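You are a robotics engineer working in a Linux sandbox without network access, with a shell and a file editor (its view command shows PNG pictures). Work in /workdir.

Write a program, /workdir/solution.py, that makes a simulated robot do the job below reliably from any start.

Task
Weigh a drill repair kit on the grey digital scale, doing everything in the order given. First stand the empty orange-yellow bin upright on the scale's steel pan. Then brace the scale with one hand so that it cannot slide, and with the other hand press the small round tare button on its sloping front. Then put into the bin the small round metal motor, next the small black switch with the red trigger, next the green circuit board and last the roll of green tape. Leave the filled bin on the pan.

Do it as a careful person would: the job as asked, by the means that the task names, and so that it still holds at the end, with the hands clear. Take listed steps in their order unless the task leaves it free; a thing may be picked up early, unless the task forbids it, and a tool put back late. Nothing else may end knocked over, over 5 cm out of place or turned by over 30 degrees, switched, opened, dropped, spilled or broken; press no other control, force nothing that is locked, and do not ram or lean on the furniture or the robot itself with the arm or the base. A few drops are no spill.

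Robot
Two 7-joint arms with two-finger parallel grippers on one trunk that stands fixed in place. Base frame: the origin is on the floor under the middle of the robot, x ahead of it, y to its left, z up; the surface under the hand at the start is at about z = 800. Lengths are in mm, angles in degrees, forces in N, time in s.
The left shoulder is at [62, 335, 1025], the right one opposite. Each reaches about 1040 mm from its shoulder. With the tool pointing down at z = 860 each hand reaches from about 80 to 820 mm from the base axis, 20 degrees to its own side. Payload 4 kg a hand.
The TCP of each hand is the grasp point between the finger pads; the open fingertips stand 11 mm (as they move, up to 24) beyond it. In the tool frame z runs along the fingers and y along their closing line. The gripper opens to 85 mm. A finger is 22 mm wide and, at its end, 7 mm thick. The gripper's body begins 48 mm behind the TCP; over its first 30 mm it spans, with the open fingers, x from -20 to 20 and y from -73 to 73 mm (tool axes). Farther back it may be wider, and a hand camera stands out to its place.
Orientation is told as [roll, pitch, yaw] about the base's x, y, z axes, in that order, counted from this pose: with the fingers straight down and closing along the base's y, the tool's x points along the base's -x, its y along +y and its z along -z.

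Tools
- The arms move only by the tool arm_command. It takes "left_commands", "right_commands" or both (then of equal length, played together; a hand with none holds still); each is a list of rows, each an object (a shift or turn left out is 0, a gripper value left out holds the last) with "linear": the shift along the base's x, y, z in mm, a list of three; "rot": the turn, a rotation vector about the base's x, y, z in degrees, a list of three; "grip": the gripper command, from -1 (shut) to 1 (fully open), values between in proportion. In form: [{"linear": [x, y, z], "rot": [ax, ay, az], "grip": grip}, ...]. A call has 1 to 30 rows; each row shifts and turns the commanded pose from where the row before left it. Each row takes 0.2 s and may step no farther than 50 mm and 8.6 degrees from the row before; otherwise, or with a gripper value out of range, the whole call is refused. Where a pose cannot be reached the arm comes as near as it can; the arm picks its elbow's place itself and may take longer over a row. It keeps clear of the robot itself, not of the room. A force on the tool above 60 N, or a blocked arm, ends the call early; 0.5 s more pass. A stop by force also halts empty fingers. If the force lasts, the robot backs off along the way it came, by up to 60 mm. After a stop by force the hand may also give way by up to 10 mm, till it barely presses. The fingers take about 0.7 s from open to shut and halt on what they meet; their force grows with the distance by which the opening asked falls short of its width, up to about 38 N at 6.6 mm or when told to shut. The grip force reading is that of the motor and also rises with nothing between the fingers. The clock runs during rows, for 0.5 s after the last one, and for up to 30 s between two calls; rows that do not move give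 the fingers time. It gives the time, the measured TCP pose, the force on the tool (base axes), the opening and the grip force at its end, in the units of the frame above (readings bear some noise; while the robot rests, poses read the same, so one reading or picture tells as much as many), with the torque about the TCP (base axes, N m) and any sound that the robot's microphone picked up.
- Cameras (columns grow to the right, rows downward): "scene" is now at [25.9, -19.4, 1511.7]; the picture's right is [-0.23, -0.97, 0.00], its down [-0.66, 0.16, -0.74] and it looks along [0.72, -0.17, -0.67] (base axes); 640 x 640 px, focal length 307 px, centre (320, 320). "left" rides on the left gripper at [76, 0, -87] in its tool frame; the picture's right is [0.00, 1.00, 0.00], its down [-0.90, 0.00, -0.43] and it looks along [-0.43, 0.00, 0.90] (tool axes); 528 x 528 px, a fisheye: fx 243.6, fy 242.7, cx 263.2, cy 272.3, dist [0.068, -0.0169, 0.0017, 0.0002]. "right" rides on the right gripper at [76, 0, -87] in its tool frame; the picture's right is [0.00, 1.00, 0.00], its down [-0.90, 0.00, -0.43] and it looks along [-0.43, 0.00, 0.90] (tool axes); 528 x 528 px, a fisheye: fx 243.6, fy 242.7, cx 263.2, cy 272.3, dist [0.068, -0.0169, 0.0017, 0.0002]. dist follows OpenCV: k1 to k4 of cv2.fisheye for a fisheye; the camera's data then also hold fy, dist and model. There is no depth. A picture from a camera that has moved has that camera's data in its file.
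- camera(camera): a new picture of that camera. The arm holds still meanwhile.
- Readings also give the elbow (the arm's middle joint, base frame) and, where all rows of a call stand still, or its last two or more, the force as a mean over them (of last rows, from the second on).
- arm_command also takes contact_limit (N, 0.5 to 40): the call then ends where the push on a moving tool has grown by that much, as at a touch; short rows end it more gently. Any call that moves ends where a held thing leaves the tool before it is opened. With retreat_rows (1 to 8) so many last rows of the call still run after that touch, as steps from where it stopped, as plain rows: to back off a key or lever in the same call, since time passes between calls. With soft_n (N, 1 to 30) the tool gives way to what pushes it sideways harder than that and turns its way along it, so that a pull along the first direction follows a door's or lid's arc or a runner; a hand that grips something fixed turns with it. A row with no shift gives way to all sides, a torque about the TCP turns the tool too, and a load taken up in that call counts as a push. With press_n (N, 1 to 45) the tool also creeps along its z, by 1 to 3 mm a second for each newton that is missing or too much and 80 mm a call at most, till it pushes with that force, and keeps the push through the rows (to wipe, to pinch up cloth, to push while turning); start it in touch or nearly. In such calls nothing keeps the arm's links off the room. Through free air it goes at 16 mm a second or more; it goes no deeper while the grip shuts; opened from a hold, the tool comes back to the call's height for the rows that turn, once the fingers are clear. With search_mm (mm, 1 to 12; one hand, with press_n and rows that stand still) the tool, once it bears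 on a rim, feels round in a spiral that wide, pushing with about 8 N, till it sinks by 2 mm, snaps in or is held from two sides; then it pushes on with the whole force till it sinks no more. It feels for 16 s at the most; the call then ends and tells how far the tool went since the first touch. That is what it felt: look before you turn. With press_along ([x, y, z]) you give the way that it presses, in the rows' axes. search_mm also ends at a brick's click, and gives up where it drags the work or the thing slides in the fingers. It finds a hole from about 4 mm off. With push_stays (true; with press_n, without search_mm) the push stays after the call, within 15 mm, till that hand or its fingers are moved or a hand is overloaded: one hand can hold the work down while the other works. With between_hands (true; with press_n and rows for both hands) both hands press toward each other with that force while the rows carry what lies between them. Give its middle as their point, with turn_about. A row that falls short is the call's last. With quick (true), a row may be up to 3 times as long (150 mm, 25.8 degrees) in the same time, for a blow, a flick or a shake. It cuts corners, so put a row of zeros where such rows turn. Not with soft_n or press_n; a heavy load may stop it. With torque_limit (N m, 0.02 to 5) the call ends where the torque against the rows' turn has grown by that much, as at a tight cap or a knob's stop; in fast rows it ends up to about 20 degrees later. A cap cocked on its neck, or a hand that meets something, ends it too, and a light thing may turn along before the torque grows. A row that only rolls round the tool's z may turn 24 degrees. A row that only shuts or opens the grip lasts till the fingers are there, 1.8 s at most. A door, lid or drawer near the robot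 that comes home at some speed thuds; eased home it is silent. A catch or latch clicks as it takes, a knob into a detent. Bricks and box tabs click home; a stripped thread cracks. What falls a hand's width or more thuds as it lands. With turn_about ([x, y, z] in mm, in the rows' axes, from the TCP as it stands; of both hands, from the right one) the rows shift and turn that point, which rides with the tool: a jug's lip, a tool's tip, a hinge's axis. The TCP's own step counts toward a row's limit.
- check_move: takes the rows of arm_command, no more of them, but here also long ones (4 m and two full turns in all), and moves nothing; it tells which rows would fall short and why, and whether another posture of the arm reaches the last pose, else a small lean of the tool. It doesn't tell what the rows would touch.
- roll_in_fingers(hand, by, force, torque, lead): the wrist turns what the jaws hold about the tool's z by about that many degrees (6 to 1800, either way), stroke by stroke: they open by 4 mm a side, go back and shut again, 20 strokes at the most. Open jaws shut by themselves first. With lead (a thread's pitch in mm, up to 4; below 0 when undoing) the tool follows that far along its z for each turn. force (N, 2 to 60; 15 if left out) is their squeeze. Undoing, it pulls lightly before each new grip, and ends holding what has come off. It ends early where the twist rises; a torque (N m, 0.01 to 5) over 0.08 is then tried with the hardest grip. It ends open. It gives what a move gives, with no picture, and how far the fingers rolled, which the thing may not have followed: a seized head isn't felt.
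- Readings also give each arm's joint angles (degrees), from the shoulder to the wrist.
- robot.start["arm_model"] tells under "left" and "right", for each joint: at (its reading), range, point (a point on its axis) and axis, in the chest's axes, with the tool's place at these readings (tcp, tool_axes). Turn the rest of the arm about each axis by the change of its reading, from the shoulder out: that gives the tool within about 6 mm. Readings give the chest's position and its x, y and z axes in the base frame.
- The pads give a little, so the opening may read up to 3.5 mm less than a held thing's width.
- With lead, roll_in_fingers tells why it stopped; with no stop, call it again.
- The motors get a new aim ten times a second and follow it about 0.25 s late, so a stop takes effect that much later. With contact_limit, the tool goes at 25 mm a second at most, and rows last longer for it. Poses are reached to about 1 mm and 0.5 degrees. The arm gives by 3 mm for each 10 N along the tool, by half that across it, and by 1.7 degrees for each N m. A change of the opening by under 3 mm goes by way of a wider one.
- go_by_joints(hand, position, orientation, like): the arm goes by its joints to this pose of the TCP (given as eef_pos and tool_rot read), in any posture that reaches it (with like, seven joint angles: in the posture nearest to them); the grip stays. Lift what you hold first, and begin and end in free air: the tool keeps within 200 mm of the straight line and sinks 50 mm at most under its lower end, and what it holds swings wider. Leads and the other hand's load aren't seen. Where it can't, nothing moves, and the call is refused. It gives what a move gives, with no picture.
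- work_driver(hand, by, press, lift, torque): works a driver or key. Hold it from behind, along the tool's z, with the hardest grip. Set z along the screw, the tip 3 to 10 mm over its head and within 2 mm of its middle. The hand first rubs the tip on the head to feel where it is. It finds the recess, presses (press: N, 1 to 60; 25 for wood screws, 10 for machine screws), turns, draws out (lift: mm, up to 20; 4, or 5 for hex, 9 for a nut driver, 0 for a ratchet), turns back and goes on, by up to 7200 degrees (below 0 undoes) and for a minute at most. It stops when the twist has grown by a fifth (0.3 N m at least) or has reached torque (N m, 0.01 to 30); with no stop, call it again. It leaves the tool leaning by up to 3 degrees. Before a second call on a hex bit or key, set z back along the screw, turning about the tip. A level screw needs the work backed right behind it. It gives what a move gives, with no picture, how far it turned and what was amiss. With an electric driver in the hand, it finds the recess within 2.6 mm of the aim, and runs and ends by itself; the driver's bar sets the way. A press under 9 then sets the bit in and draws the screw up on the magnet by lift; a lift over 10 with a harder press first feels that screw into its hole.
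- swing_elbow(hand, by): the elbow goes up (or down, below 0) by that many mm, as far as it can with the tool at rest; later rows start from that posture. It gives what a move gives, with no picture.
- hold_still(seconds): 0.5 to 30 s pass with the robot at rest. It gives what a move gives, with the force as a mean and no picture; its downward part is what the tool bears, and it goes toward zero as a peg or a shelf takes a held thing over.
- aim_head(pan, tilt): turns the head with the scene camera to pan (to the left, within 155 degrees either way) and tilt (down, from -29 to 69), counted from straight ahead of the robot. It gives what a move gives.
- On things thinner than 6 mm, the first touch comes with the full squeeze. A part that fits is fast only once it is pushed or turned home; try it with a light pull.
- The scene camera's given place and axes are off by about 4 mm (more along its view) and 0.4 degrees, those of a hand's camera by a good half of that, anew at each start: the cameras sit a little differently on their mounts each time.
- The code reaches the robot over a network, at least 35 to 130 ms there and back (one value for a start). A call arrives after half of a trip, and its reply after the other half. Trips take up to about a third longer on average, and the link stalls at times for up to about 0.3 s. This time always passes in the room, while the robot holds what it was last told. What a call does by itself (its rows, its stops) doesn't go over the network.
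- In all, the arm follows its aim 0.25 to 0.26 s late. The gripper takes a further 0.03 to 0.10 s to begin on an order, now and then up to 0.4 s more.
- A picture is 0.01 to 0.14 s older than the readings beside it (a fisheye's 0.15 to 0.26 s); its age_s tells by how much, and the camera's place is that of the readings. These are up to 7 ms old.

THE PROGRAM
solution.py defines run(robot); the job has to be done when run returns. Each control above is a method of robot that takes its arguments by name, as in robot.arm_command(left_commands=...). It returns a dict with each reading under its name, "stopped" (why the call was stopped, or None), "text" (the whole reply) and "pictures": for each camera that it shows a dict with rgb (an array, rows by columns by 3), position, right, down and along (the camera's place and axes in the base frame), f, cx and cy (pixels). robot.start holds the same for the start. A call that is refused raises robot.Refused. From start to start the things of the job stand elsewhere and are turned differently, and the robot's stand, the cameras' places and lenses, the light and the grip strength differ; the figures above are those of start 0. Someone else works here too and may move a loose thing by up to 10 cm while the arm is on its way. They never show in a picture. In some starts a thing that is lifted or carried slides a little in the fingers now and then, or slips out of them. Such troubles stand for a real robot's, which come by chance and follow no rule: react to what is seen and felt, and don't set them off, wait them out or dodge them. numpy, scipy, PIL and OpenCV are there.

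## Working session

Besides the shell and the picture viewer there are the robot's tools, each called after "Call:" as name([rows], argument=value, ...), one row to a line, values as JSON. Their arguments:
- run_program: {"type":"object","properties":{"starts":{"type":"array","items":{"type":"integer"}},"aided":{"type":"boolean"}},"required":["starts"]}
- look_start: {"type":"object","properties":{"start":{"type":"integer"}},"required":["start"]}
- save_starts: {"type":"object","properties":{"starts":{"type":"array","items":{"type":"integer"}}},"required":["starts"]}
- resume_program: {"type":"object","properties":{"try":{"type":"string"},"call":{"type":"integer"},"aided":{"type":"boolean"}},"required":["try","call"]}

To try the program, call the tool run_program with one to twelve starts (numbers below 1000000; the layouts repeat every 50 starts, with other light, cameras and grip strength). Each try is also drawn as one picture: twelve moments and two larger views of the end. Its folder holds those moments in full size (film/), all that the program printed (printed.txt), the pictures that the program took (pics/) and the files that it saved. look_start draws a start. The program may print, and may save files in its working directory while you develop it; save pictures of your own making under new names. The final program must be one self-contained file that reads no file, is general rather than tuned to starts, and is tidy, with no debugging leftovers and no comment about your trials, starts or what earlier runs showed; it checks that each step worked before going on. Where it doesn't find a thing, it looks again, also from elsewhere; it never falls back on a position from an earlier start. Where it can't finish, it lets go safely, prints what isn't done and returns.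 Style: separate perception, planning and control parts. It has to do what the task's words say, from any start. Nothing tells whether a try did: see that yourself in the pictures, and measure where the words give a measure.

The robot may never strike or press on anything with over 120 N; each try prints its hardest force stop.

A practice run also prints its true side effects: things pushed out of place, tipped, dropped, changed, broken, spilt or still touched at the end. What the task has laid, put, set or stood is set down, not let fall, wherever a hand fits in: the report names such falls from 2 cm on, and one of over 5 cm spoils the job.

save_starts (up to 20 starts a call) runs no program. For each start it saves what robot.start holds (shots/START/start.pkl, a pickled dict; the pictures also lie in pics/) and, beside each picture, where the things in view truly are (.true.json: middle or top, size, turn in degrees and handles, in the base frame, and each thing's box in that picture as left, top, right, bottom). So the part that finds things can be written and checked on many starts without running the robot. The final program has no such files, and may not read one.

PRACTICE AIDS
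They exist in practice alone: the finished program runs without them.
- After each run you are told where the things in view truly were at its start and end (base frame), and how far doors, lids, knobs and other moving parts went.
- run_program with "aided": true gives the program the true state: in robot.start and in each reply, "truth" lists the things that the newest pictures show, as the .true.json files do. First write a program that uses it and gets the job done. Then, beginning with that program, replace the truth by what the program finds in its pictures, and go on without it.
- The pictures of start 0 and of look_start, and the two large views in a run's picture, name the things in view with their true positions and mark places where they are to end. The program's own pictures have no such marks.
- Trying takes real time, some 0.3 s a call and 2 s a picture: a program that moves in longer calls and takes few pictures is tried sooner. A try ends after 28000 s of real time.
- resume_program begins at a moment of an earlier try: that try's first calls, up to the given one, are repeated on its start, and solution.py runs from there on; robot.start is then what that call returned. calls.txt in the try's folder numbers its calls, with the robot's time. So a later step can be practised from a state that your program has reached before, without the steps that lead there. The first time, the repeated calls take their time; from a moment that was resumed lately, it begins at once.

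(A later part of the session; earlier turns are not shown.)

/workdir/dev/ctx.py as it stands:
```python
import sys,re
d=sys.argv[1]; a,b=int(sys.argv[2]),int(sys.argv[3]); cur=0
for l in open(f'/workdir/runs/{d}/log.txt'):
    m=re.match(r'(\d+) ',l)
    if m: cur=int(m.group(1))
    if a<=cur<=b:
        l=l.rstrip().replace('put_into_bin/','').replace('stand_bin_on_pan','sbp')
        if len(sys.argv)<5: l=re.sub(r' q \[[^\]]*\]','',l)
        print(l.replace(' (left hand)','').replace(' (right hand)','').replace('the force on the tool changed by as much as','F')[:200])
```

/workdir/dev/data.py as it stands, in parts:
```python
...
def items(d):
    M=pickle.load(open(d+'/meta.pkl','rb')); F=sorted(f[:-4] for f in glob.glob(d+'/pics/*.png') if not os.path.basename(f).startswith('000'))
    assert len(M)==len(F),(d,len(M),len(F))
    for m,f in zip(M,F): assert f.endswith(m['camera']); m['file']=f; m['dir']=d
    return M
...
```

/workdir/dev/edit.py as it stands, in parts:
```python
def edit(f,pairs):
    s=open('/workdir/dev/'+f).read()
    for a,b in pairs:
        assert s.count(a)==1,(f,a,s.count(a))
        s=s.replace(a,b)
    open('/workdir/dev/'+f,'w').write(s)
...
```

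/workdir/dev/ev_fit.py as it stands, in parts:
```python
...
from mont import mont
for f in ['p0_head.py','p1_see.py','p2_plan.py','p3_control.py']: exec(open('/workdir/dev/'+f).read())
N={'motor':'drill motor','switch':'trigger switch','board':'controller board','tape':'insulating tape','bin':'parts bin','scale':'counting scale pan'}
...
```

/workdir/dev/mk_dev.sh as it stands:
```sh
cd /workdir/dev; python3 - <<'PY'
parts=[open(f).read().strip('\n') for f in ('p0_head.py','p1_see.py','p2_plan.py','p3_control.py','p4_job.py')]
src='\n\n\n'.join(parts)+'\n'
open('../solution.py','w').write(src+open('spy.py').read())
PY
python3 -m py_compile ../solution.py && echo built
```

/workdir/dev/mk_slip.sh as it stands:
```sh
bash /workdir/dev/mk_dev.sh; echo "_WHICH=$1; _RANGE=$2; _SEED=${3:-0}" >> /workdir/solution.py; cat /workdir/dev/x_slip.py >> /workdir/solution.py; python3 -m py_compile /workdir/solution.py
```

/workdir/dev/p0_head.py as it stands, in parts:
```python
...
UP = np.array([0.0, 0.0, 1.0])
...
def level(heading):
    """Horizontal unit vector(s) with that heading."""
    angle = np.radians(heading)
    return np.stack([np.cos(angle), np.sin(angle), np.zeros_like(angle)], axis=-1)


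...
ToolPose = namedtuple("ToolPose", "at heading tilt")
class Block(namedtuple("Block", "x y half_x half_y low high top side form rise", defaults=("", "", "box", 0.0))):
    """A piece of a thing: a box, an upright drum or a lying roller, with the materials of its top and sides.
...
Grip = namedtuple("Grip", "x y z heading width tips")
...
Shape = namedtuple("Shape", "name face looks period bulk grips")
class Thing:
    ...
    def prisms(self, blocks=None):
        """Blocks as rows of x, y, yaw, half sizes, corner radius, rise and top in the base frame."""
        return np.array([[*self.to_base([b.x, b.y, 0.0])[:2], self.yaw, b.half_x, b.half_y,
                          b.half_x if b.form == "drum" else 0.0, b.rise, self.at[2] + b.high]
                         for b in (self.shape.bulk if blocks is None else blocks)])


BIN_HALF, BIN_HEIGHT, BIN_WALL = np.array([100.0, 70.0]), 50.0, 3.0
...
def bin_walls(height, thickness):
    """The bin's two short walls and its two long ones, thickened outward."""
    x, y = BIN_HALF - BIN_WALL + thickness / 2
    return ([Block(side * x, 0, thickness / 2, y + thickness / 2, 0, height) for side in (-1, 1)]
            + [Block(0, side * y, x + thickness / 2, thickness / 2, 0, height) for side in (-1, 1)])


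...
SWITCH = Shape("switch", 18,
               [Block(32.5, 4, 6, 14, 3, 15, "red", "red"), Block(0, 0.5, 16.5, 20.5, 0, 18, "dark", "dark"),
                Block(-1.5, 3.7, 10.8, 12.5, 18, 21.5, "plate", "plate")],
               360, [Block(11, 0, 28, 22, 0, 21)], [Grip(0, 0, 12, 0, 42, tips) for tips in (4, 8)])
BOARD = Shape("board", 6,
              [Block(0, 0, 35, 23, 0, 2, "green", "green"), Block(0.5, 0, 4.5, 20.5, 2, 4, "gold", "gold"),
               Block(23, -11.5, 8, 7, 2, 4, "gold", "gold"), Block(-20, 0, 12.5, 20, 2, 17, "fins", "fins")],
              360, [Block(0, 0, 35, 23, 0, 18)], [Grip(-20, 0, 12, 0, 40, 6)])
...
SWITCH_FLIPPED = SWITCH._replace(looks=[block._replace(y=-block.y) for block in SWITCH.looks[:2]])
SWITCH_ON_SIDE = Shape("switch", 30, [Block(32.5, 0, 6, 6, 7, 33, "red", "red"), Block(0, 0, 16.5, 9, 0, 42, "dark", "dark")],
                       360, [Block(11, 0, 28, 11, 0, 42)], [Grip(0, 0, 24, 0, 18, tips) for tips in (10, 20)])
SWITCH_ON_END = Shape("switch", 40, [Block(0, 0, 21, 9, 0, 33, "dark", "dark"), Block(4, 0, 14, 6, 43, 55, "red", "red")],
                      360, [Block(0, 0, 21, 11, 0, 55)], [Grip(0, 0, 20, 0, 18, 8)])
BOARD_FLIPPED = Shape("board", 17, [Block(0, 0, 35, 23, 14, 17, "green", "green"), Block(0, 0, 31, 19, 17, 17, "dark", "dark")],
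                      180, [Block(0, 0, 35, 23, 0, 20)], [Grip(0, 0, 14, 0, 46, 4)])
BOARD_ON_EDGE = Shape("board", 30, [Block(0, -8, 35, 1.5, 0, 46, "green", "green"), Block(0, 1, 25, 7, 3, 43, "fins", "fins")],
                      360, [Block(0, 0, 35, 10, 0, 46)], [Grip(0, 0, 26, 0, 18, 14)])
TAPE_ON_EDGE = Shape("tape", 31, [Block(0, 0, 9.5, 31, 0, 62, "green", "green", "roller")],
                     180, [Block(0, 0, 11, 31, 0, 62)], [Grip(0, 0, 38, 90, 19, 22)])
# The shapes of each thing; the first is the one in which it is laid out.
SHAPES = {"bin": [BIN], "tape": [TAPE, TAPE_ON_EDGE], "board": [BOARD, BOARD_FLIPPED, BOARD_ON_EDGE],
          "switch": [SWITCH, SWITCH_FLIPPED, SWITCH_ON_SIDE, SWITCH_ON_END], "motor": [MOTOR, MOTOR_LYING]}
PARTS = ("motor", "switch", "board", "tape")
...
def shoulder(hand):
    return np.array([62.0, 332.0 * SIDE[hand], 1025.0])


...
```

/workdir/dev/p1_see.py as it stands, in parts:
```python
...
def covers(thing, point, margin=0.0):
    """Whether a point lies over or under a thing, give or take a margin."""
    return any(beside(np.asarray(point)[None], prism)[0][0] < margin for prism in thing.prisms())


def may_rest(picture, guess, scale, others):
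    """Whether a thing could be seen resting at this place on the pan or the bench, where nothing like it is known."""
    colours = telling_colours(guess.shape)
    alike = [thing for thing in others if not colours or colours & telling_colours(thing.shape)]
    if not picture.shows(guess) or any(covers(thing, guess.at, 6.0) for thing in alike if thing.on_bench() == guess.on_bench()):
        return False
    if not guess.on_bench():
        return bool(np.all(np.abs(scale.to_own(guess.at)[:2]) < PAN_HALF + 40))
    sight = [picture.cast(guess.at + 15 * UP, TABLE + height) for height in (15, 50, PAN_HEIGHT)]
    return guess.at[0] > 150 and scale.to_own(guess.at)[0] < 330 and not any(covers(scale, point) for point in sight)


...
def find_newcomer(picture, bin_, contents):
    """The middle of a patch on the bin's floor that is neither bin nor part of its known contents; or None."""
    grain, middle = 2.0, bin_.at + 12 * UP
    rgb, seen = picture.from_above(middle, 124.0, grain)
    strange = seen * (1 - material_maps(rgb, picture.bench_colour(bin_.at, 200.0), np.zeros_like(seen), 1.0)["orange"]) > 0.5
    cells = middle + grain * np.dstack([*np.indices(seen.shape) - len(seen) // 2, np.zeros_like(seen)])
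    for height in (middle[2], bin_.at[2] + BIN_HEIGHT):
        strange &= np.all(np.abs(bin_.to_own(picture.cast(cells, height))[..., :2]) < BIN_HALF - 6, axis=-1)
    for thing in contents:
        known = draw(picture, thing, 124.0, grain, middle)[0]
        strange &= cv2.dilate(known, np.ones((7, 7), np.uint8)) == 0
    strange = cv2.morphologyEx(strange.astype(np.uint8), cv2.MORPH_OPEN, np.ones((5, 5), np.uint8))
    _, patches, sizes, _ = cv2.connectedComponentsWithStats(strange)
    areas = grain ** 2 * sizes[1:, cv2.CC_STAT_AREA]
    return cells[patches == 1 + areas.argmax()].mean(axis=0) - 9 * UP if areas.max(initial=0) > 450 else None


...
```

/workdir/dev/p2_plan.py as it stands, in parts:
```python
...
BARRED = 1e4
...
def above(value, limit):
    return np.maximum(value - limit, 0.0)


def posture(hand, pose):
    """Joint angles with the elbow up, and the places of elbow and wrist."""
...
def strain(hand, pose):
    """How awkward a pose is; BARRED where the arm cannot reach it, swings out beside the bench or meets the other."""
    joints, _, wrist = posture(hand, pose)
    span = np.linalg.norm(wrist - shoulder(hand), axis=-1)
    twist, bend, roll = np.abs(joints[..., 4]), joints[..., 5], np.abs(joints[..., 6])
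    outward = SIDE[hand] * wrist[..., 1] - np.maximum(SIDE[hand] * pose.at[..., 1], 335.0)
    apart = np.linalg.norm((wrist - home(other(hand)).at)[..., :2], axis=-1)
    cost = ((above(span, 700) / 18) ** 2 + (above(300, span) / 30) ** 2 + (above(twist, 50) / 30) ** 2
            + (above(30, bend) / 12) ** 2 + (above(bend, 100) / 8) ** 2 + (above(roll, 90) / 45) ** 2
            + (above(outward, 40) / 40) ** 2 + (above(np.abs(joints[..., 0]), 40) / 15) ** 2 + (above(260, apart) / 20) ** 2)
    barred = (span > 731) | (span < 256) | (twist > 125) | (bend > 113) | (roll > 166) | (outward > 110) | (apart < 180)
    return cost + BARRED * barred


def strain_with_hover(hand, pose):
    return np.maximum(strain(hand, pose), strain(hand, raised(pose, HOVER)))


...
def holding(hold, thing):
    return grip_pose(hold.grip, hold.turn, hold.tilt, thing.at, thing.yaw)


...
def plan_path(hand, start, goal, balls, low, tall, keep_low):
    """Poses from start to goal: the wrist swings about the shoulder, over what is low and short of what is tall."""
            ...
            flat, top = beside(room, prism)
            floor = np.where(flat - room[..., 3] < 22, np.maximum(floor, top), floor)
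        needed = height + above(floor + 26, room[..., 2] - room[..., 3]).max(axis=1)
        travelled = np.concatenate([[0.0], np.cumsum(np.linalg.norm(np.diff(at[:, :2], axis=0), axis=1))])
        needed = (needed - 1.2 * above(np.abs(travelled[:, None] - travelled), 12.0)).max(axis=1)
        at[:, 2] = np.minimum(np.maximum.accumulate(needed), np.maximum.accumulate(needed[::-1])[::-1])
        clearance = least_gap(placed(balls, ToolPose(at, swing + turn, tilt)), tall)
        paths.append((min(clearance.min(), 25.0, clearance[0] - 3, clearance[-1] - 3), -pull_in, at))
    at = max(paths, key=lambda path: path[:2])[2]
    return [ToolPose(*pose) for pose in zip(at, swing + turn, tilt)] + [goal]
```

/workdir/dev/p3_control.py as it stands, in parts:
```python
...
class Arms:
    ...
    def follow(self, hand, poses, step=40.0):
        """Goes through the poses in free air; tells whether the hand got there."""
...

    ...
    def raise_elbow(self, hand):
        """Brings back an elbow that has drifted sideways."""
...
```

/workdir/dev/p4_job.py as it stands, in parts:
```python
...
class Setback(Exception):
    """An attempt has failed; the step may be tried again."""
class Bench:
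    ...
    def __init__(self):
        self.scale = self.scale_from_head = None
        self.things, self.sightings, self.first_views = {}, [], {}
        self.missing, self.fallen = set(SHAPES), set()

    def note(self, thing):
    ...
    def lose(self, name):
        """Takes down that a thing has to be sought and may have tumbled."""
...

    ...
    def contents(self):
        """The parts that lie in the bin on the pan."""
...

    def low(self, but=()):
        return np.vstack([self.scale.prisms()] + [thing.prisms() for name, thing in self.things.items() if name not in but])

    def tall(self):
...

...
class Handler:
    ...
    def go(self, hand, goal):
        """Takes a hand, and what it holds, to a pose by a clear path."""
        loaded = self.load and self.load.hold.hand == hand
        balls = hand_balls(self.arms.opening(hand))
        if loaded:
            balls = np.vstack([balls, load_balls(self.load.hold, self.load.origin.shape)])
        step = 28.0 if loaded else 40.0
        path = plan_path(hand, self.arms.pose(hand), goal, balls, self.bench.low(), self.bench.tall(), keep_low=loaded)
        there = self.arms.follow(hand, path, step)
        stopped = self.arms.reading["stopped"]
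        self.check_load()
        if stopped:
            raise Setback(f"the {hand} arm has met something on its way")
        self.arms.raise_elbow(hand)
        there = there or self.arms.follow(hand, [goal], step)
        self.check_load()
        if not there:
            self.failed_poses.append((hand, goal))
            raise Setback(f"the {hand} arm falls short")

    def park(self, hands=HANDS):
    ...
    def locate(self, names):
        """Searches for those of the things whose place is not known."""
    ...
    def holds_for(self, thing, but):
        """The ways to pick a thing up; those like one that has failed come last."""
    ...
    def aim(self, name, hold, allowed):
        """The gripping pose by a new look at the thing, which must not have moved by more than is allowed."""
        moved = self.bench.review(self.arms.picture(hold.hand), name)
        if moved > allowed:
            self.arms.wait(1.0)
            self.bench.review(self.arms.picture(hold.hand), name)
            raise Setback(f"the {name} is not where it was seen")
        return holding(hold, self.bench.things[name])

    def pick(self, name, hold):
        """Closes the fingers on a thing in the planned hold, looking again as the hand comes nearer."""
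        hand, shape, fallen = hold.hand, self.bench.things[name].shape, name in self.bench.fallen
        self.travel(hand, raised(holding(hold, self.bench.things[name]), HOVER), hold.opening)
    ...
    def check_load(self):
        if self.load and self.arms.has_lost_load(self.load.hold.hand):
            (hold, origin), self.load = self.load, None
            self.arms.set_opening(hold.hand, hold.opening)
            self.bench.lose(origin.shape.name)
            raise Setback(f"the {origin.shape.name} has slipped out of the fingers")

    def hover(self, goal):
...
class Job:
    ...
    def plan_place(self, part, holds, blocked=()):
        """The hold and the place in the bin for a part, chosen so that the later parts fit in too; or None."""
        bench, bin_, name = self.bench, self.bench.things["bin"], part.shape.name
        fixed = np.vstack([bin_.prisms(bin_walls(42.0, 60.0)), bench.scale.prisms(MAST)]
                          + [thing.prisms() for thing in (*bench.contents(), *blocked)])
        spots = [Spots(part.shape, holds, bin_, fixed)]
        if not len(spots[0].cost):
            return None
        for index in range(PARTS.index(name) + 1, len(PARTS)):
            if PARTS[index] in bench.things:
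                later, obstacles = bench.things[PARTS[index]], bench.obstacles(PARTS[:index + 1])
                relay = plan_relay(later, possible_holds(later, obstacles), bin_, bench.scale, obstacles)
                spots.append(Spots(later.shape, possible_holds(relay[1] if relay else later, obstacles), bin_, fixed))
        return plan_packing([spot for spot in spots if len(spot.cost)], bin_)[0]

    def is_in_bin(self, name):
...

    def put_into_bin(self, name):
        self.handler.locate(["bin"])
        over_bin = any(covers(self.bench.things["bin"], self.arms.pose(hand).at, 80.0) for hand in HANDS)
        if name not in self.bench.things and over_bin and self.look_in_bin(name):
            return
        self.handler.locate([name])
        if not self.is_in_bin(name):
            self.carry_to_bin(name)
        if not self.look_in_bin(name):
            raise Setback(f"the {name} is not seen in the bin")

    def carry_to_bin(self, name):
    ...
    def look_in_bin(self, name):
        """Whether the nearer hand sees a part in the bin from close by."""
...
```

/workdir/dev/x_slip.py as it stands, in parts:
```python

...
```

```bash
cd /workdir/dev; mkdir -p bak4; cp p?_*.py bak4/; cat > t.py <<'E'
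from edit import *
edit('p0_head.py',[
('''SWITCH_ON_END = Shape("switch", 40, [Block(0, 0, 21, 9, 0, 33, "dark", "dark"), Block(4, 0, 14, 6, 43, 55, "red", "red")],
                      360, [Block(0, 0, 21, 11, 0, 55)], [Grip(0, 0, 20, 0, 18, 8)])
''',''),
('''BOARD_ON_EDGE = Shape("board", 30, [Block(0, -8, 35, 1.5, 0, 46, "green", "green"), Block(0, 1, 25, 7, 3, 43, "fins", "fins")],
                      360, [Block(0, 0, 35, 10, 0, 46)], [Grip(0, 0, 26, 0, 18, 14)])
''',''),
('''"board": [BOARD, BOARD_FLIPPED, BOARD_ON_EDGE],
          "switch": [SWITCH, SWITCH_FLIPPED, SWITCH_ON_SIDE, SWITCH_ON_END], "motor"''','''"board": [BOARD, BOARD_FLIPPED],
          "switch": [SWITCH, SWITCH_FLIPPED, SWITCH_ON_SIDE], "motor"'''),
])
edit('p1_see.py',[
('covers(thing, guess.at, 6.0) for thing in alike','covers(thing, guess.at) for thing in alike'),
('''"""The middle of a patch on the bin's floor that is neither bin nor part of its known contents; or None."""''',
 '''"""The middle of a patch on the bin's floor that is neither bin, glare nor part of its known contents; or None."""'''),
('''    _, patches, sizes, _ = cv2.connectedComponentsWithStats(strange)
    areas = grain ** 2 * sizes[1:, cv2.CC_STAT_AREA]
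    return cells[patches == 1 + areas.argmax()].mean(axis=0) - 9 * UP if areas.max(initial=0) > 450 else None''',
'''    patches = cv2.connectedComponents(strange)[1]
    areas = grain ** 2 * np.bincount(patches[rgb[..., 0] < 235], minlength=2)[1:]
    return cells[patches == 1 + areas.argmax()].mean(axis=0) - 9 * UP if areas.max() > 400 else None'''),
])
edit('p2_plan.py',[
('(apart < 180)','(apart < 195)'),
('''    at = max(paths, key=lambda path: path[:2])[2]
''','''    at = max(paths, key=lambda path: path[:2])[2]
    arm = posture(hand, ToolPose(at, swing + turn, tilt))[2] - shoulder(hand)
    at[1:] -= (above(np.linalg.norm(arm, axis=1), 729.0)[:, None] * level(swing))[1:]
'''),
])
edit('p4_job.py',[
('''        self.missing, self.fallen = set(SHAPES), set()
''','''        self.missing, self.fallen, self.dropped = set(SHAPES), set(), set()
'''),
('''        return np.vstack([self.scale.prisms()] + [thing.prisms() for name, thing in self.things.items() if name not in but])
''','''        return np.vstack([self.scale.prisms()] + [thing.prisms(bin_walls(BIN_HEIGHT, BIN_WALL) if name == "bin" else None)
                                                  for name, thing in self.things.items() if name not in but])
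'''),
('''        step = 28.0 if loaded else 40.0
        path = plan_path(hand, self.arms.pose(hand), goal, balls, self.bench.low(), self.bench.tall(), keep_low=loaded)
        there = self.arms.follow(hand, path, step)
        stopped = self.arms.reading["stopped"]
        self.check_load()
        if stopped:
            raise Setback(f"the {hand} arm has met something on its way")
        self.arms.raise_elbow(hand)
        there = there or self.arms.follow(hand, [goal], step)
        self.check_load()
        if not there:
            self.failed_poses.append((hand, goal))
            raise Setback(f"the {hand} arm falls short")
''','''        for _ in range(2):
            path = plan_path(hand, self.arms.pose(hand), goal, balls, self.bench.low(), self.bench.tall(), keep_low=loaded)
            there = self.arms.follow(hand, path, 28.0 if loaded else 40.0)
            stopped = self.arms.reading["stopped"]
            self.check_load()
            if stopped:
                break
            self.arms.raise_elbow(hand)
            if there:
                return
        self.failed_poses.append((hand, goal))
        raise Setback(f"the {hand} arm " + ("has met something on its way" if stopped else "falls short"))
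'''),
('''            raise Setback(f"the {name} is not where it was seen")
        return holding(hold, self.bench.things[name])
''','''            raise Setback(f"the {name} is not where it was seen")
        pose = holding(hold, self.bench.things[name])
        if strain_with_hover(hold.hand, pose) >= BARRED:
            raise Setback(f"the {name} is out of this hold's reach")
        return pose
'''),
('''            self.bench.lose(origin.shape.name)
            raise Setback(f"the {origin.shape.name} has slipped''','''            self.bench.lose(origin.shape.name)
            self.bench.dropped.add(origin.shape.name)
            raise Setback(f"the {origin.shape.name} has slipped'''),
('''                          + [thing.prisms() for thing in (*bench.contents(), *blocked)])''',
 '''                          + [thing.prisms() for thing in (*bench.contents(), *blocked) if thing is not part])'''),
('''        if name not in self.bench.things and over_bin and self.look_in_bin(name):
            return
        self.handler.locate([name])
        if not self.is_in_bin(name):
            self.carry_to_bin(name)
        if not self.look_in_bin(name):
            raise Setback(f"the {name} is not seen in the bin")
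''','''        if name in self.bench.missing and over_bin:
            self.look_in_bin(name)
        self.handler.locate([name])
        if not self.is_in_bin(name) or self.can_be_laid_anew(name):
            self.bench.dropped.discard(name)
            self.carry_to_bin(name)
        if not self.look_in_bin(name):
            raise Setback(f"the {name} is not seen in the bin")

    def can_be_laid_anew(self, name):
        """Whether a part has fallen into the bin and the fingers have room to take it up again."""
        part = self.bench.things[name]
        return name in self.bench.dropped and part.score > 0 and any(
            hold.cost < 45 for hold in self.handler.holds_for(part, [name]))
'''),
])
E
python3 t.py; cat edit.py; cat tplan2.py
```

```text
def edit(f,pairs):
    s=open('/workdir/dev/'+f).read()
    for a,b in pairs:
        assert s.count(a)==1,(f,a,s.count(a))
        s=s.replace(a,b)
    open('/workdir/dev/'+f,'w').write(s)
def between(f,a,b):
    s=open('/workdir/dev/'+f).read(); i=s.index(a); return s[i:s.index(b,i)] if b else s[i:]
import sys
exec(open('tplan.py').read().split("if __name__")[0])
if sys.argv[1]=='new':
    def crowding(clearance): return (above(12.0, clearance) / 4) ** 2 + 4 * above(6.0, clearance) + 6*above(1.0,clearance)
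for s in [int(a) for a in sys.argv[2:]] or range(50):
    scale,th=truth(s); tall=back_of_bench(scale,th.values())
    def obst(but): return np.vstack([scale.prisms(),tall]+[t.prisms() for n,t in th.items() if n not in but])
    hold,b=plan_bin(th['bin'],possible_holds(th['bin'],obst(['bin'])),scale)
    o=f"{s:2d} x{scale.at[0]:.0f} {np.round(scale.to_own(b.at)[:2])}"; th['bin']=b; order=list(PARTS); walls=np.vstack([b.prisms(bin_walls(42,60)),scale.prisms(MAST)]); H=[]; OB=[]
    for i,n in enumerate(order):
        ob=obst(order[:i+1]); h=possible_holds(th[n],ob); r=plan_relay(th[n],h,b,scale,ob)
        if r: o+=f" R{n}"; th[n]=r[1]; h=possible_holds(r[1],ob)
        H.append(h); OB.append(ob)
    ch=plan_packing([Spots(th[n].shape,h,b,walls) for n,h in zip(order,H)],b); worst=99
    for i,(h,t) in enumerate(ch):
        ob=np.vstack([walls]+[x.prisms() for _,x in ch[:i]]); p=holding(h,t)
        g=[float(least_gap(placed(B,p),ob)) for B in (hand_balls(h.grip.width+RELEASE_PLAY),load_balls(h,t.shape))]
        gp=float(least_gap(placed(hand_balls(h.opening),holding(h,th[t.shape.name])),OB[i])); worst=min(worst,gp,*g)
        o+=f" |{h.hand[0]}{h.tilt} p{gp:.0f} h{g[0]:.0f} l{g[1]:.0f} s{strain_with_hover(h.hand,p):.0f}/{strain(h.hand,raised(p,HOVER)):.0f}"
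    print(f'{worst:4.1f}',o,flush=True)
```

```bash
cd /workdir/dev; export OMP_NUM_THREADS=1 OPENBLAS_NUM_THREADS=1; (python3 tplan2.py old $(seq 0 24) > a.txt 2>&1 & python3 tplan2.py old $(seq 25 49) > b.txt 2>&1; wait); cat a.txt b.txt | sort -n | cut -c1-150 | head -14; grep -c . a.txt b.txt; cat a.txt b.txt | grep -c " R"; bash mk_slip.sh "['motor','switch','board','tape']" "(0.8,1.0)" 1
```

```text
-0.1 33 x934 [-12.  24.] |l55 p30 h4 l5 s0/0 |l48 p30 h8 l4 s2/2 |l48 p30 h2 l-0 s0/0 |l41 p24 h3 l3 s2/2
 1.7  8 x950 [-32.  12.] Rswitch |l48 p30 h9 l10 s1/1 |l34 p3 h6 l10 s0/0 |l41 p30 h9 l7 s0/0 |l48 p19 h6 l2 s1/1
 2.0  1 x911 [-24.  -0.] |l48 p30 h5 l5 s0/0 |l34 p30 h5 l4 s0/0 |l34 p30 h2 l4 s2/2 |l41 p30 h5 l5 s0/0
 3.4 27 x900 [-24.   0.] |l55 p30 h5 l10 s0/0 |l48 p24 h8 l10 s0/0 |l34 p30 h3 l10 s0/0 |l34 p30 h4 l5 s1/1
 3.5  3 x616 [0. 0.] |l0 p21 h18 l10 s0/0 |l0 p21 h5 l3 s0/0 |l0 p30 h10 l9 s0/0 |l0 p30 h8 l6 s0/0
 3.7  0 x712 [-12.  -0.] |r20 p30 h7 l10 s0/0 |r10 p30 h10 l10 s0/0 |r-20 p30 h6 l4 s1/1 |r20 p18 h8 l6 s0/0
 4.0 28 x816 [-24. -12.] |r41 p30 h8 l10 s0/0 |r27 p19 h12 l10 s0/0 |r27 p30 h6 l6 s0/0 |r34 p30 h7 l4 s0/0
 4.1 12 x750 [-12.   0.] |l27 p30 h12 l16 s0/0 |l10 p30 h7 l10 s0/0 |l20 p30 h6 l4 s0/0 |l27 p30 h6 l9 s0/0
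 4.1 34 x739 [-12. -12.] |l27 p30 h10 l10 s1/1 |l-20 p30 h10 l14 s2/2 |r-20 p30 h6 l4 s1/1 |r20 p30 h5 l5 s0/0
 4.2  4 x900 [-24.   0.] |l48 p30 h18 l10 s0/0 |l34 p30 h5 l4 s1/1 |l41 p30 h8 l6 s0/0 |l34 p30 h4 l4 s0/0
 4.2 14 x920 [-24.   0.] |l41 p28 h15 l10 s1/1 |l41 p30 h4 l4 s0/0 |l34 p30 h10 l6 s0/0 |l34 p30 h4 l5 s0/0
 4.2 15 x886 [-24.   0.] |l41 p30 h8 l10 s1/1 |r55 p30 h8 l10 s2/2 |l27 p30 h6 l10 s0/0 |l34 p25 h4 l4 s0/0
 4.2 37 x853 [-24.  -0.] |l41 p30 h10 l10 s0/0 |l41 p30 h10 l4 s3/3 |l34 p30 h10 l6 s0/0 |l34 p27 h4 l4 s0/0
 4.3 18 x824 [-24.  12.] |l27 p30 h10 l10 s0/0 |l27 p30 h5 l4 s0/0 |l27 p30 h8 l6 s2/2 |l34 p30 h7 l5 s0/0
a.txt:25
b.txt:25
4
built
```

Call:
run_program(starts=[57,74,62,95], aided=true)

```text
start 57: the program ran to its end; ended at 459 s after 206 calls; force stops 0; side effects: motor was dropped, not set down; stock board was dropped, not set down; bat tape was dropped, not set down; drill motor was let fall 7 cm into its place; controller board was let fall 8 cm into its place; insulating tape was let fall 8 cm into its place; picture: runs/013_start57/film.png
truly, at the start (base frame, mm): parts bin middle [574.0, -264.0, 825.0], turned 44.0 degrees; counting scale pan top [700.0, 74.0, 905.0], turned -90.0 degrees; counting scale middle [680.0, 74.0, 1010.0], turned -90.0 degrees; counting scale tare button middle [536.0, 14.0, 864.0], slid to -0.0 (shut 0.0, open 2.0); drill motor middle [404.0, 320.0, 828.0], turned -163.0 degrees; trigger switch middle [250.0, 174.0, 809.0], turned 143.0 degrees; controller board middle [359.0, -311.0, 809.0], turned -2.0 degrees; insulating tape middle [400.0, -135.0, 809.0], turned -98.0 degrees; motor pinion middle [404.0, 320.0, 872.0], slid to 0.0 (shut 0.0, open 6.0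); switch trigger middle [222.0, 192.0, 810.0], slid to -0.0 (shut 0.0, open 7.0)
truly, at the end (base frame, mm): parts bin middle [693.0, 86.0, 930.0], turned 76.0 degrees; counting scale pan top [700.0, 74.0, 905.0], turned -90.0 degrees; counting scale middle [680.0, 74.0, 1010.0], turned -90.0 degrees; counting scale tare button middle [536.0, 14.0, 864.0], slid to -0.0 (shut 0.0, open 2.0); drill motor middle [676.0, 160.0, 936.0], turned 71.0 degrees; trigger switch middle [735.0, 113.0, 917.0], turned 143.0 degrees; controller board middle [666.0, 82.0, 917.0], turned -128.0 degrees; insulating tape middle [706.0, 34.0, 917.0], turned -25.0 degrees
truly, parts that move: counting scale tare button slides from 0 (shut) to 2 (open) mm: -0 at the start, -0 to 2 on the way, -0 at the end; motor pinion slides from 0 (shut) to 6 (open) mm: 0 at the start, 0 to 0 on the way, 0 at the end; switch trigger slides from 0 (shut) to 7 (open) mm: -0 at the start, -0 to -0 on the way, -0 at the end; crib counter first drawer slides from 0 (shut) to 320 (open) mm: 0 at the start, 0 to 0 on the way, 0 at the end; second left small parts cabinet drawer slides from 0 (shut) to 125 (open) mm: 0 at the start, 0 to 0 on the way, 0 at the end; third left small parts cabinet drawer slides from 0 (shut) to 125 (open) mm: 0 at the start, 0 to 0 on the way, 0 at the end; second second small parts cabinet drawer slides from 0 (shut) to 125 (open) mm: 0 at the start, 0 to 0 on the way, 0 at the end; third second small parts cabinet drawer slides from 0 (shut) to 125 (open) mm: 0 at the start, 0 to 0 on the way, 0 at the end
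15 the bin is not where it was seen
27 the bin has slipped out of the fingers
  drop motor 0.87 hand [ -8  74 250] -> [-22  86 136] t 0
78 the motor has slipped out of the fingers
86 the fingers have missed the motor
  drop switch 0.95 hand [-321   21   62] -> [-382   53    9] t 0
105 the switch has slipped out of the fingers
127 the fingers have missed the board
  drop board 0.89 hand [-22  12 235] -> [-25  -3 117] t 0
157 the board has slipped out of the fingers
  drop tape 0.95 hand [  1 -35 223] -> [  3 -42 117] t 0
188 the tape has slipped out of the fingers

start 74: the program ran to its end; ended at 257 s after 116 calls; force stops 0; side effects: motor was dropped, not set down; switch was dropped, not set down; stock board was dropped, not set down; bat tape was dropped, not set down; drill motor was let fall 9 cm into its place; trigger switch was let fall 7 cm into its place; picture: runs/013_start74/film.png
truly, at the start (base frame, mm): parts bin middle [975.0, -137.0, 825.0], turned 45.0 degrees; counting scale pan top [839.0, 152.0, 905.0], turned -45.0 degrees; counting scale middle [824.0, 138.0, 1010.0], turned -45.0 degrees; counting scale tare button middle [765.0, -6.0, 864.0], slid to -0.0 (shut 0.0, open 2.0); drill motor middle [577.0, 181.0, 828.0], turned -171.0 degrees; trigger switch middle [418.0, -26.0, 809.0], turned 111.0 degrees; controller board middle [716.0, -179.0, 809.0], turned 3.0 degrees; insulating tape middle [587.0, -195.0, 809.0], turned -100.0 degrees; switch trigger middle [403.0, 4.0, 809.0], slid to -0.0 (shut 0.0, open 7.0)
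truly, at the end (base frame, mm): parts bin middle [834.0, 161.0, 930.0], turned 41.0 degrees; counting scale pan top [839.0, 152.0, 905.0], turned -45.0 degrees; counting scale middle [824.0, 138.0, 1010.0], turned -45.0 degrees; counting scale tare button middle [765.0, -6.0, 864.0], slid to -0.0 (shut 0.0, open 2.0); drill motor middle [894.0, 195.0, 927.0], turned 29.0 degrees; trigger switch middle [790.0, 141.0, 917.0], turned 66.0 degrees; controller board middle [842.0, 183.0, 917.0], turned -47.0 degrees; insulating tape middle [836.0, 104.0, 939.0], turned 3.0 degrees
truly, parts that move: counting scale tare button slides from 0 (shut) to 2 (open) mm: -0 at the start, -0 to 2 on the way, -0 at the end; switch trigger slides from 0 (shut) to 7 (open) mm: -0 at the start, -0 to -0 on the way, -0 at the end; crib counter first drawer slides from 0 (shut) to 320 (open) mm: 0 at the start, 0 to 0 on the way, 0 at the end; motor pinion slides from 0 (shut) to 6 (open) mm: 0 at the start, 0 to 0 on the way, 0 at the end; third left small parts cabinet drawer slides from 0 (shut) to 125 (open) mm: 0 at the start, 0 to 0 on the way, 0 at the end; second left small parts cabinet drawer slides from 0 (shut) to 125 (open) mm: 0 at the start, 0 to 0 on the way, 0 at the end; bottom left small parts cabinet drawer slides from 0 (shut) to 125 (open) mm: 0 at the start, 0 to 0 on the way, 0 at the end; top left small parts cabinet drawer slides from 0 (shut) to 125 (open) mm: 0 at the start, 0 to 0 on the way, 0 at the end
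  drop motor 0.97 hand [ 59  70 251] -> [ 67  -9 127] t 90
56 the motor has slipped out of the fingers
  drop switch 0.92 hand [-53  -6 228] -> [-41  21 117] t 180
74 the switch has slipped out of the fingers
  drop board 0.93 hand [ 28  58 228] -> [ 23  19 117] t 0
92 the board has slipped out of the fingers
  drop tape 0.92 hand [-30 -13 225] -> [-38 -32 139] t 60
110 the tape has slipped out of the fingers

start 62: the program ran to its end; ended at 410 s after 170 calls; force stops 0; side effects: switch was dropped, not set down; trigger switch was let fall 10 cm into its place; controller board was let fall 2 cm into its place; picture: runs/013_start62/film.png
truly, at the start (base frame, mm): parts bin middle [425.0, -332.0, 825.0], turned 75.0 degrees; counting scale pan top [750.0, 102.0, 905.0], turned -90.0 degrees; counting scale middle [730.0, 102.0, 1010.0], turned -90.0 degrees; counting scale tare button middle [586.0, 42.0, 864.0], slid to -0.0 (shut 0.0, open 2.0); drill motor middle [407.0, 66.0, 828.0], turned 149.0 degrees; trigger switch middle [450.0, 239.0, 809.0], turned 9.0 degrees; controller board middle [319.0, -85.0, 809.0], turned 84.0 degrees; insulating tape middle [462.0, -114.0, 809.0], turned -108.0 degrees; motor pinion middle [407.0, 66.0, 872.0], slid to 0.0 (shut 0.0, open 6.0); switch trigger middle [482.0, 247.0, 809.0], slid to -0.0 (shut 0.0, open 7.0); crib counter first drawer middle [438.0, 0.0, 696.0], slid to 0.0 (shut 0.0, open 320.0)
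truly, at the end (base frame, mm): parts bin middle [743.0, 101.0, 930.0], turned -96.0 degrees; counting scale pan top [750.0, 102.0, 905.0], turned -90.0 degrees; counting scale middle [730.0, 102.0, 1010.0], turned -90.0 degrees; counting scale tare button middle [586.0, 42.0, 864.0], slid to -0.0 (shut 0.0, open 2.0); drill motor middle [772.0, 158.0, 936.0], turned -160.0 degrees; trigger switch middle [756.0, 101.0, 917.0], turned 17.0 degrees; controller board middle [672.0, 27.0, 964.0], turned 104.0 degrees; insulating tape middle [462.0, -114.0, 809.0], turned -108.0 degrees
truly, parts that move: counting scale tare button slides from 0 (shut) to 2 (open) mm: -0 at the start, -0 to 2 on the way, -0 at the end; motor pinion slides from 0 (shut) to 6 (open) mm: 0 at the start, 0 to 0 on the way, 0 at the end; switch trigger slides from 0 (shut) to 7 (open) mm: -0 at the start, -0 to -0 on the way, -0 at the end; crib counter first drawer slides from 0 (shut) to 320 (open) mm: 0 at the start, 0 to 0 on the way, 0 at the end; third left small parts cabinet drawer slides from 0 (shut) to 125 (open) mm: 0 at the start, 0 to 0 on the way, 0 at the end; second left small parts cabinet drawer slides from 0 (shut) to 125 (open) mm: 0 at the start, 0 to 0 on the way, 0 at the end; bottom left small parts cabinet drawer slides from 0 (shut) to 125 (open) mm: 0 at the start, 0 to 0 on the way, 0 at the end; top left small parts cabinet drawer slides from 0 (shut) to 125 (open) mm: 0 at the start, 0 to 0 on the way, 0 at the end
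  drop motor 0.94 hand [ 13 -56 252] -> [  9 -57 136] t 0
60 the motor has slipped out of the fingers
  drop switch 0.89 hand [ -6  -2 226] -> [-26   6 117] t 0
90 the switch has slipped out of the fingers
  drop board 0.87 hand [-47 -70 226] -> [-81 -79 164] t 0
120 the board has slipped out of the fingers
127 the board is not seen in the bin
134 the board is not seen in the bin
141 the board is not seen in the bin
148 the board is not seen in the bin
155 the board is not seen in the bin
162 the board is not seen in the bin
169 the board is not seen in the bin
Stopped because the board is not seen in the bin. Not done: put the board into the bin; put the tape into the bin; leave the filled bin wholly on the pan.

start 95: the program ran to its end; ended at 382 s after 174 calls; force stops 0; side effects: switch was dropped, not set down; stock board was dropped, not set down; bat tape was dropped, not set down; trigger switch was let fall 9 cm into its place; controller board was let fall 9 cm into its place; insulating tape was let fall 8 cm into its place; picture: runs/013_start95/film.png
truly, at the start (base frame, mm): parts bin middle [536.0, -212.0, 825.0], turned 21.0 degrees; counting scale pan top [760.0, 334.0, 905.0], turned -84.0 degrees; counting scale middle [740.0, 332.0, 1010.0], turned -84.0 degrees; counting scale tare button middle [603.0, 258.0, 864.0], slid to -0.0 (shut 0.0, open 2.0); drill motor middle [294.0, 398.0, 829.0], turned -114.0 degrees; trigger switch middle [457.0, 251.0, 809.0], turned -48.0 degrees; controller board middle [438.0, 152.0, 809.0], turned -102.0 degrees; insulating tape middle [452.0, 337.0, 809.0], turned -113.0 degrees; motor pinion middle [294.0, 398.0, 873.0], slid to 0.0 (shut 0.0, open 6.0); switch trigger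 middle [481.0, 228.0, 809.0], slid to -0.0 (shut 0.0, open 7.0); crib counter first drawer middle [438.0, 0.0, 696.0], slid to 0.0 (shut 0.0, open 320.0)
truly, at the end (base frame, mm): parts bin middle [748.0, 332.0, 930.0], turned 92.0 degrees; counting scale pan top [760.0, 334.0, 905.0], turned -84.0 degrees; counting scale middle [740.0, 332.0, 1010.0], turned -84.0 degrees; counting scale tare button middle [603.0, 258.0, 864.0], slid to -0.0 (shut 0.0, open 2.0); drill motor middle [789.0, 286.0, 936.0], turned 117.0 degrees; trigger switch middle [722.0, 341.0, 917.0], turned -20.0 degrees; controller board middle [719.0, 274.0, 917.0], turned 2.0 degrees; insulating tape middle [768.0, 389.0, 917.0], turned -103.0 degrees
truly, parts that move: counting scale tare button slides from 0 (shut) to 2 (open) mm: -0 at the start, -0 to 2 on the way, -0 at the end; motor pinion slides from 0 (shut) to 6 (open) mm: 0 at the start, 0 to 0 on the way, 0 at the end; switch trigger slides from 0 (shut) to 7 (open) mm: -0 at the start, -0 to -0 on the way, -0 at the end; crib counter first drawer slides from 0 (shut) to 320 (open) mm: 0 at the start, 0 to 0 on the way, 0 at the end; third left small parts cabinet drawer slides from 0 (shut) to 125 (open) mm: 0 at the start, 0 to 0 on the way, 0 at the end; second left small parts cabinet drawer slides from 0 (shut) to 125 (open) mm: 0 at the start, 0 to 0 on the way, 0 at the end; bottom left small parts cabinet drawer slides from 0 (shut) to 125 (open) mm: 0 at the start, 0 to 0 on the way, 0 at the end; top left small parts cabinet drawer slides from 0 (shut) to 125 (open) mm: 0 at the start, 0 to 0 on the way, 0 at the end
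18 the bin has slipped out of the fingers
  drop motor 0.82 hand [-19  53 235] -> [-43  58 136] t 0
69 the motor has slipped out of the fingers
  drop switch 0.94 hand [-41  15 225] -> [-42  12 117] t 0
101 the switch has slipped out of the fingers
  drop board 0.91 hand [-70 -47 228] -> [-48 -56 117] t 0
131 the board has slipped out of the fingers
142 the tape is not where it was seen
  drop tape 0.96 hand [  4  48 222] -> [  6  52 117] t 0
156 the tape has slipped out of the fingers
```

```bash
cd /workdir; python3 dev/ctx.py 013_start57 20 28 | cut -c1-200; echo ...; python3 dev/ctx.py 013_start57 78 92 | cut -c1-200;  echo ...; python3 dev/ctx.py 013_start57 120 128 | cut -c1-200; echo; python3 dev/ctx.py 013_start95 12 19 | cut -c1-200
```

```text
20 sbp/pick/follow R t 47.6 [533.3, -390.8, 891.3] [0, 20, 132] F [0.5, 0.6, 0.0] op 27.6
21 sbp/pick/aim PIC right
      note bin 0 [ 606. -332.  800.] 42 s0.63 err [ 1.3 -2.7] 0 t0
22 sbp/pick/follow R t 49.2 [531.7, -395.5, 890.3] [0, 20, 132] F [0.3, -0.4, 0.1] op 27.6
23 sbp/pick/feel_toward R t 52.2 [531.8, -395.5, 848.3] [0, 20, 132] F [-0.3, 0.2, -0.2] op 27.6
24 sbp/pick/set_opening R t 53.4 [531.9, -395.5, 849.4] [0, 20, 132] F [-0.5, 0.3, -0.3] op 2.7
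25 sbp/lift/shift R t 54.6 [532.3, -395.8, 883.9] [0, 20, 132] F [1.1, -0.5, -1.0] op 2.7
26 sbp/hover/_dropping_go/go/follow R t 57.1 [579.3, -237.8, 981.3] [0, 20, 150] F [-0.9, 0.4, 0.5] op 0.0 stopped in row 10: the held thing left the tool; the commanded pose is now th heard: thud
27 sbp/hover/_dropping_go/go/check_load/set_opening R t 58.1 [579.6, -239.6, 981.2] [0, 20, 150] F [0.1, -0.6, -0.6] op 26.9
SETBACK the bin has slipped out of the fingers
28 clear_hands/shift R t 59.7 [578.9, -239.0, 1070.4] [0, 20, 150] F [0.2, 0.0, 0.4] op 26.9
...
78 carry_to_bin/lay_in_bin/hover/_dropping_go/go/check_load/set_opening L t 169.7 [692.4, 147.9, 1049.7] [0, 20, 107] F [-0.4, -0.5, 0.4] op 62.1
SETBACK the motor has slipped out of the fingers
79 look_in_bin/view_bin/_dropping_go/go/follow L t 170.8 [676.2, 157.7, 1051.4] [0, 20, 107] F [-0.2, -0.5, -0.3] op 62.1
80 look_in_bin/view_bin PIC left
      note bin 0 [695.  92. 905.] 75 s0.76 err [0.8 5.5] 0 t0
      note motor 0 [679. 163. 908.] 1 s0.61 err [1.6 4.5] -69 t0
81 carry_to_bin/pick/travel/set_opening L t 185.8 [676.1, 157.9, 1050.5] [0, 20, 107] F [-0.8, -1.1, -0.5] op 50.7
82 carry_to_bin/pick/travel/_dropping_go/go/follow L t 189.5 [677.7, 163.1, 1050.7] [0, 10, -148] F [0.3, 0.7, 0.8] op 51.2
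83 carry_to_bin/pick/aim PIC left
      note motor 0 [674. 160. 908.] 1 s0.65 err [-3.   0.6] -69 t0
84 carry_to_bin/pick/follow L t 190.9 [673.0, 158.0, 1050.1] [0, 10, -149] F [-0.5, -0.4, 0.3] op 51.2
85 carry_to_bin/pick/aim PIC left
      note motor 0 [674. 160. 908.] 1 s0.64 err [-3.   0.6] -69 t0
86 carry_to_bin/pick/feel_toward L t 197.2 [672.1, 158.0, 970.4] [0, 10, -149] F [0.6, 0.1, 0.8] op 51.2 stopped in row 26: F was asked; the
SETBACK the fingers have missed the motor
87 clear_hands/shift L t 198.8 [671.8, 157.6, 1059.9] [0, 10, -149] F [-0.5, -0.1, -0.2] op 51.2
88 look_in_bin/view_bin/_dropping_go/go/follow L t 200.2 [637.3, 56.2, 1050.7] [0, 10, -149] F [0.4, 0.3, 0.3] op 51.1
89 look_in_bin/view_bin PIC left  bin:[693, 86, 930] y76.0 t0 motor:[676, 160, 936] y71.0 t0
      note bin 0 [690.  86. 905.] 75 s0.74 err [-2.8 -0.1] -1 t0
      note motor 0 [673. 159. 908.] 1 s0.66 err [-2.6 -1.4] -70 t0
      note motor 0 [673. 159. 908.] 1 s0.67 err [-2.6 -1.4] -70 t0
90 look_in_bin/view_bin/_dropping_go/go/follow L t 202.5 [631.3, 49.9, 1049.5] [0, 10, -149] F [-0.2, 1.0, -0.7] op 51.1
91 look_in_bin/view_bin PIC left
      note bin 0 [690.  86. 905.] 76 s0.74 err [-2.8 -0.1] -0 t0
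      note motor 0 [673. 158. 908.] 2 s0.67 err [-2.6 -1.6] -69 t0
      note motor 0 [673. 158. 908.] 2 s0.67 err [-2.6 -1.6] -69 t0
92 carry_to_bin/pick/travel/set_opening L t 212.8 [631.2, 49.8, 1049.5] [0, 10, -149] F [-0.3, 0.2, 0.3] op 65.8
...
120 look_in_bin/view_bin/_dropping_go/go/follow L t 270.6 [636.4, 125.6, 1050.8] [0, 10, 143] F [-0.5, -0.2, 0.2] op 51.7
121 look_in_bin/view_bin PIC left  switch:[735, 113, 917] y143.0 t0
      note bin 0 [691.  89. 905.] 76 s0.75 err [-1.6  3.3] -0 t0
      note motor 0 [675. 162. 908.] 2 s0.66 err [-1.4  1.8] -69 t0
      note switch 0 [733. 116. 908.] 144 s0.68 err [-1.9  3.2] 1 t0
      note switch 0 [733. 116. 908.] 144 s0.68 err [-1.9  3.2] 1 t0
122 carry_to_bin/pick/travel/set_opening L t 278.6 [636.4, 125.6, 1050.7] [0, 10, 143] F [0.7, -0.3, -0.3] op 63.5
123 carry_to_bin/pick/travel/_dropping_go/go/follow L t 283.3 [326.5, -306.2, 919.7] [0, 41, 177] F [0.9, -0.3, -1.0] op 63.5
124 carry_to_bin/pick/aim PIC left
      note board 0 [ 357. -309.  800.] -3 s0.54 err [-2.5  2. ] -1 t0
125 carry_to_bin/pick/follow L t 285.5 [321.0, -307.4, 893.1] [0, 41, 178] F [-0.1, 0.3, 0.7] op 63.5  left hand out of reach, approached as far as the arm can: row 3 (row 3: the arm would meet the ot
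126 carry_to_bin/pick/aim PIC left
      note board 0 [ 357. -309.  800.] -1 s0.49 err [-1.7  2. ] 1 t0
127 carry_to_bin/pick/feel_toward L t 287.4 [321.1, -307.2, 892.2] [0, 41, 178] F [-0.4, 0.1, 0.3] op 63.5  left hand out of reach, approached as far as the arm can: row 2 (row 2: the arm would meet t
SETBACK the fingers have missed the board
128 clear_hands/shift L t 289.0 [320.6, -307.5, 981.5] [0, 41, 178] F [0.0, 0.0, -0.4] op 63.5

12 sbp/pick/follow L t 39.6 [513.0, -150.2, 889.8] [0, 0, -158] F [0.7, -0.1, -0.5] op 26.6
13 sbp/pick/aim PIC left
      note bin 0 [ 538. -215.  800.] 22 s0.67 err [ 1.9 -2.6] 1 t0
14 sbp/pick/feel_toward L t 43.5 [513.3, -153.1, 847.3] [0, 0, -158] F [-0.6, -0.4, -0.1] op 26.6
15 sbp/pick/set_opening L t 44.7 [513.4, -153.1, 847.6] [0, 0, -158] F [-0.1, 0.1, -0.4] op 3.2
16 sbp/lift/shift L t 46.0 [513.5, -152.8, 882.2] [0, 0, -158] F [0.0, -0.1, -1.5] op 3.2
17 sbp/hover/_dropping_go/go/follow L t 49.4 [600.4, 121.8, 977.4] [0, 0, -121] F [1.0, 3.0, -0.6] op 0.0 stopped in row 14: the held thing left the tool; the commanded pose is now the
18 sbp/hover/_dropping_go/go/check_load/set_opening L t 50.6 [598.8, 117.4, 977.5] [0, 0, -121] F [-0.9, 0.0, 0.2] op 26.9
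SETBACK the bin has slipped out of the fingers
19 clear_hands/shift L t 52.2 [598.5, 117.0, 1068.5] [0, 0, -121] F [-0.2, 0.0, -0.3] op 26.9
```

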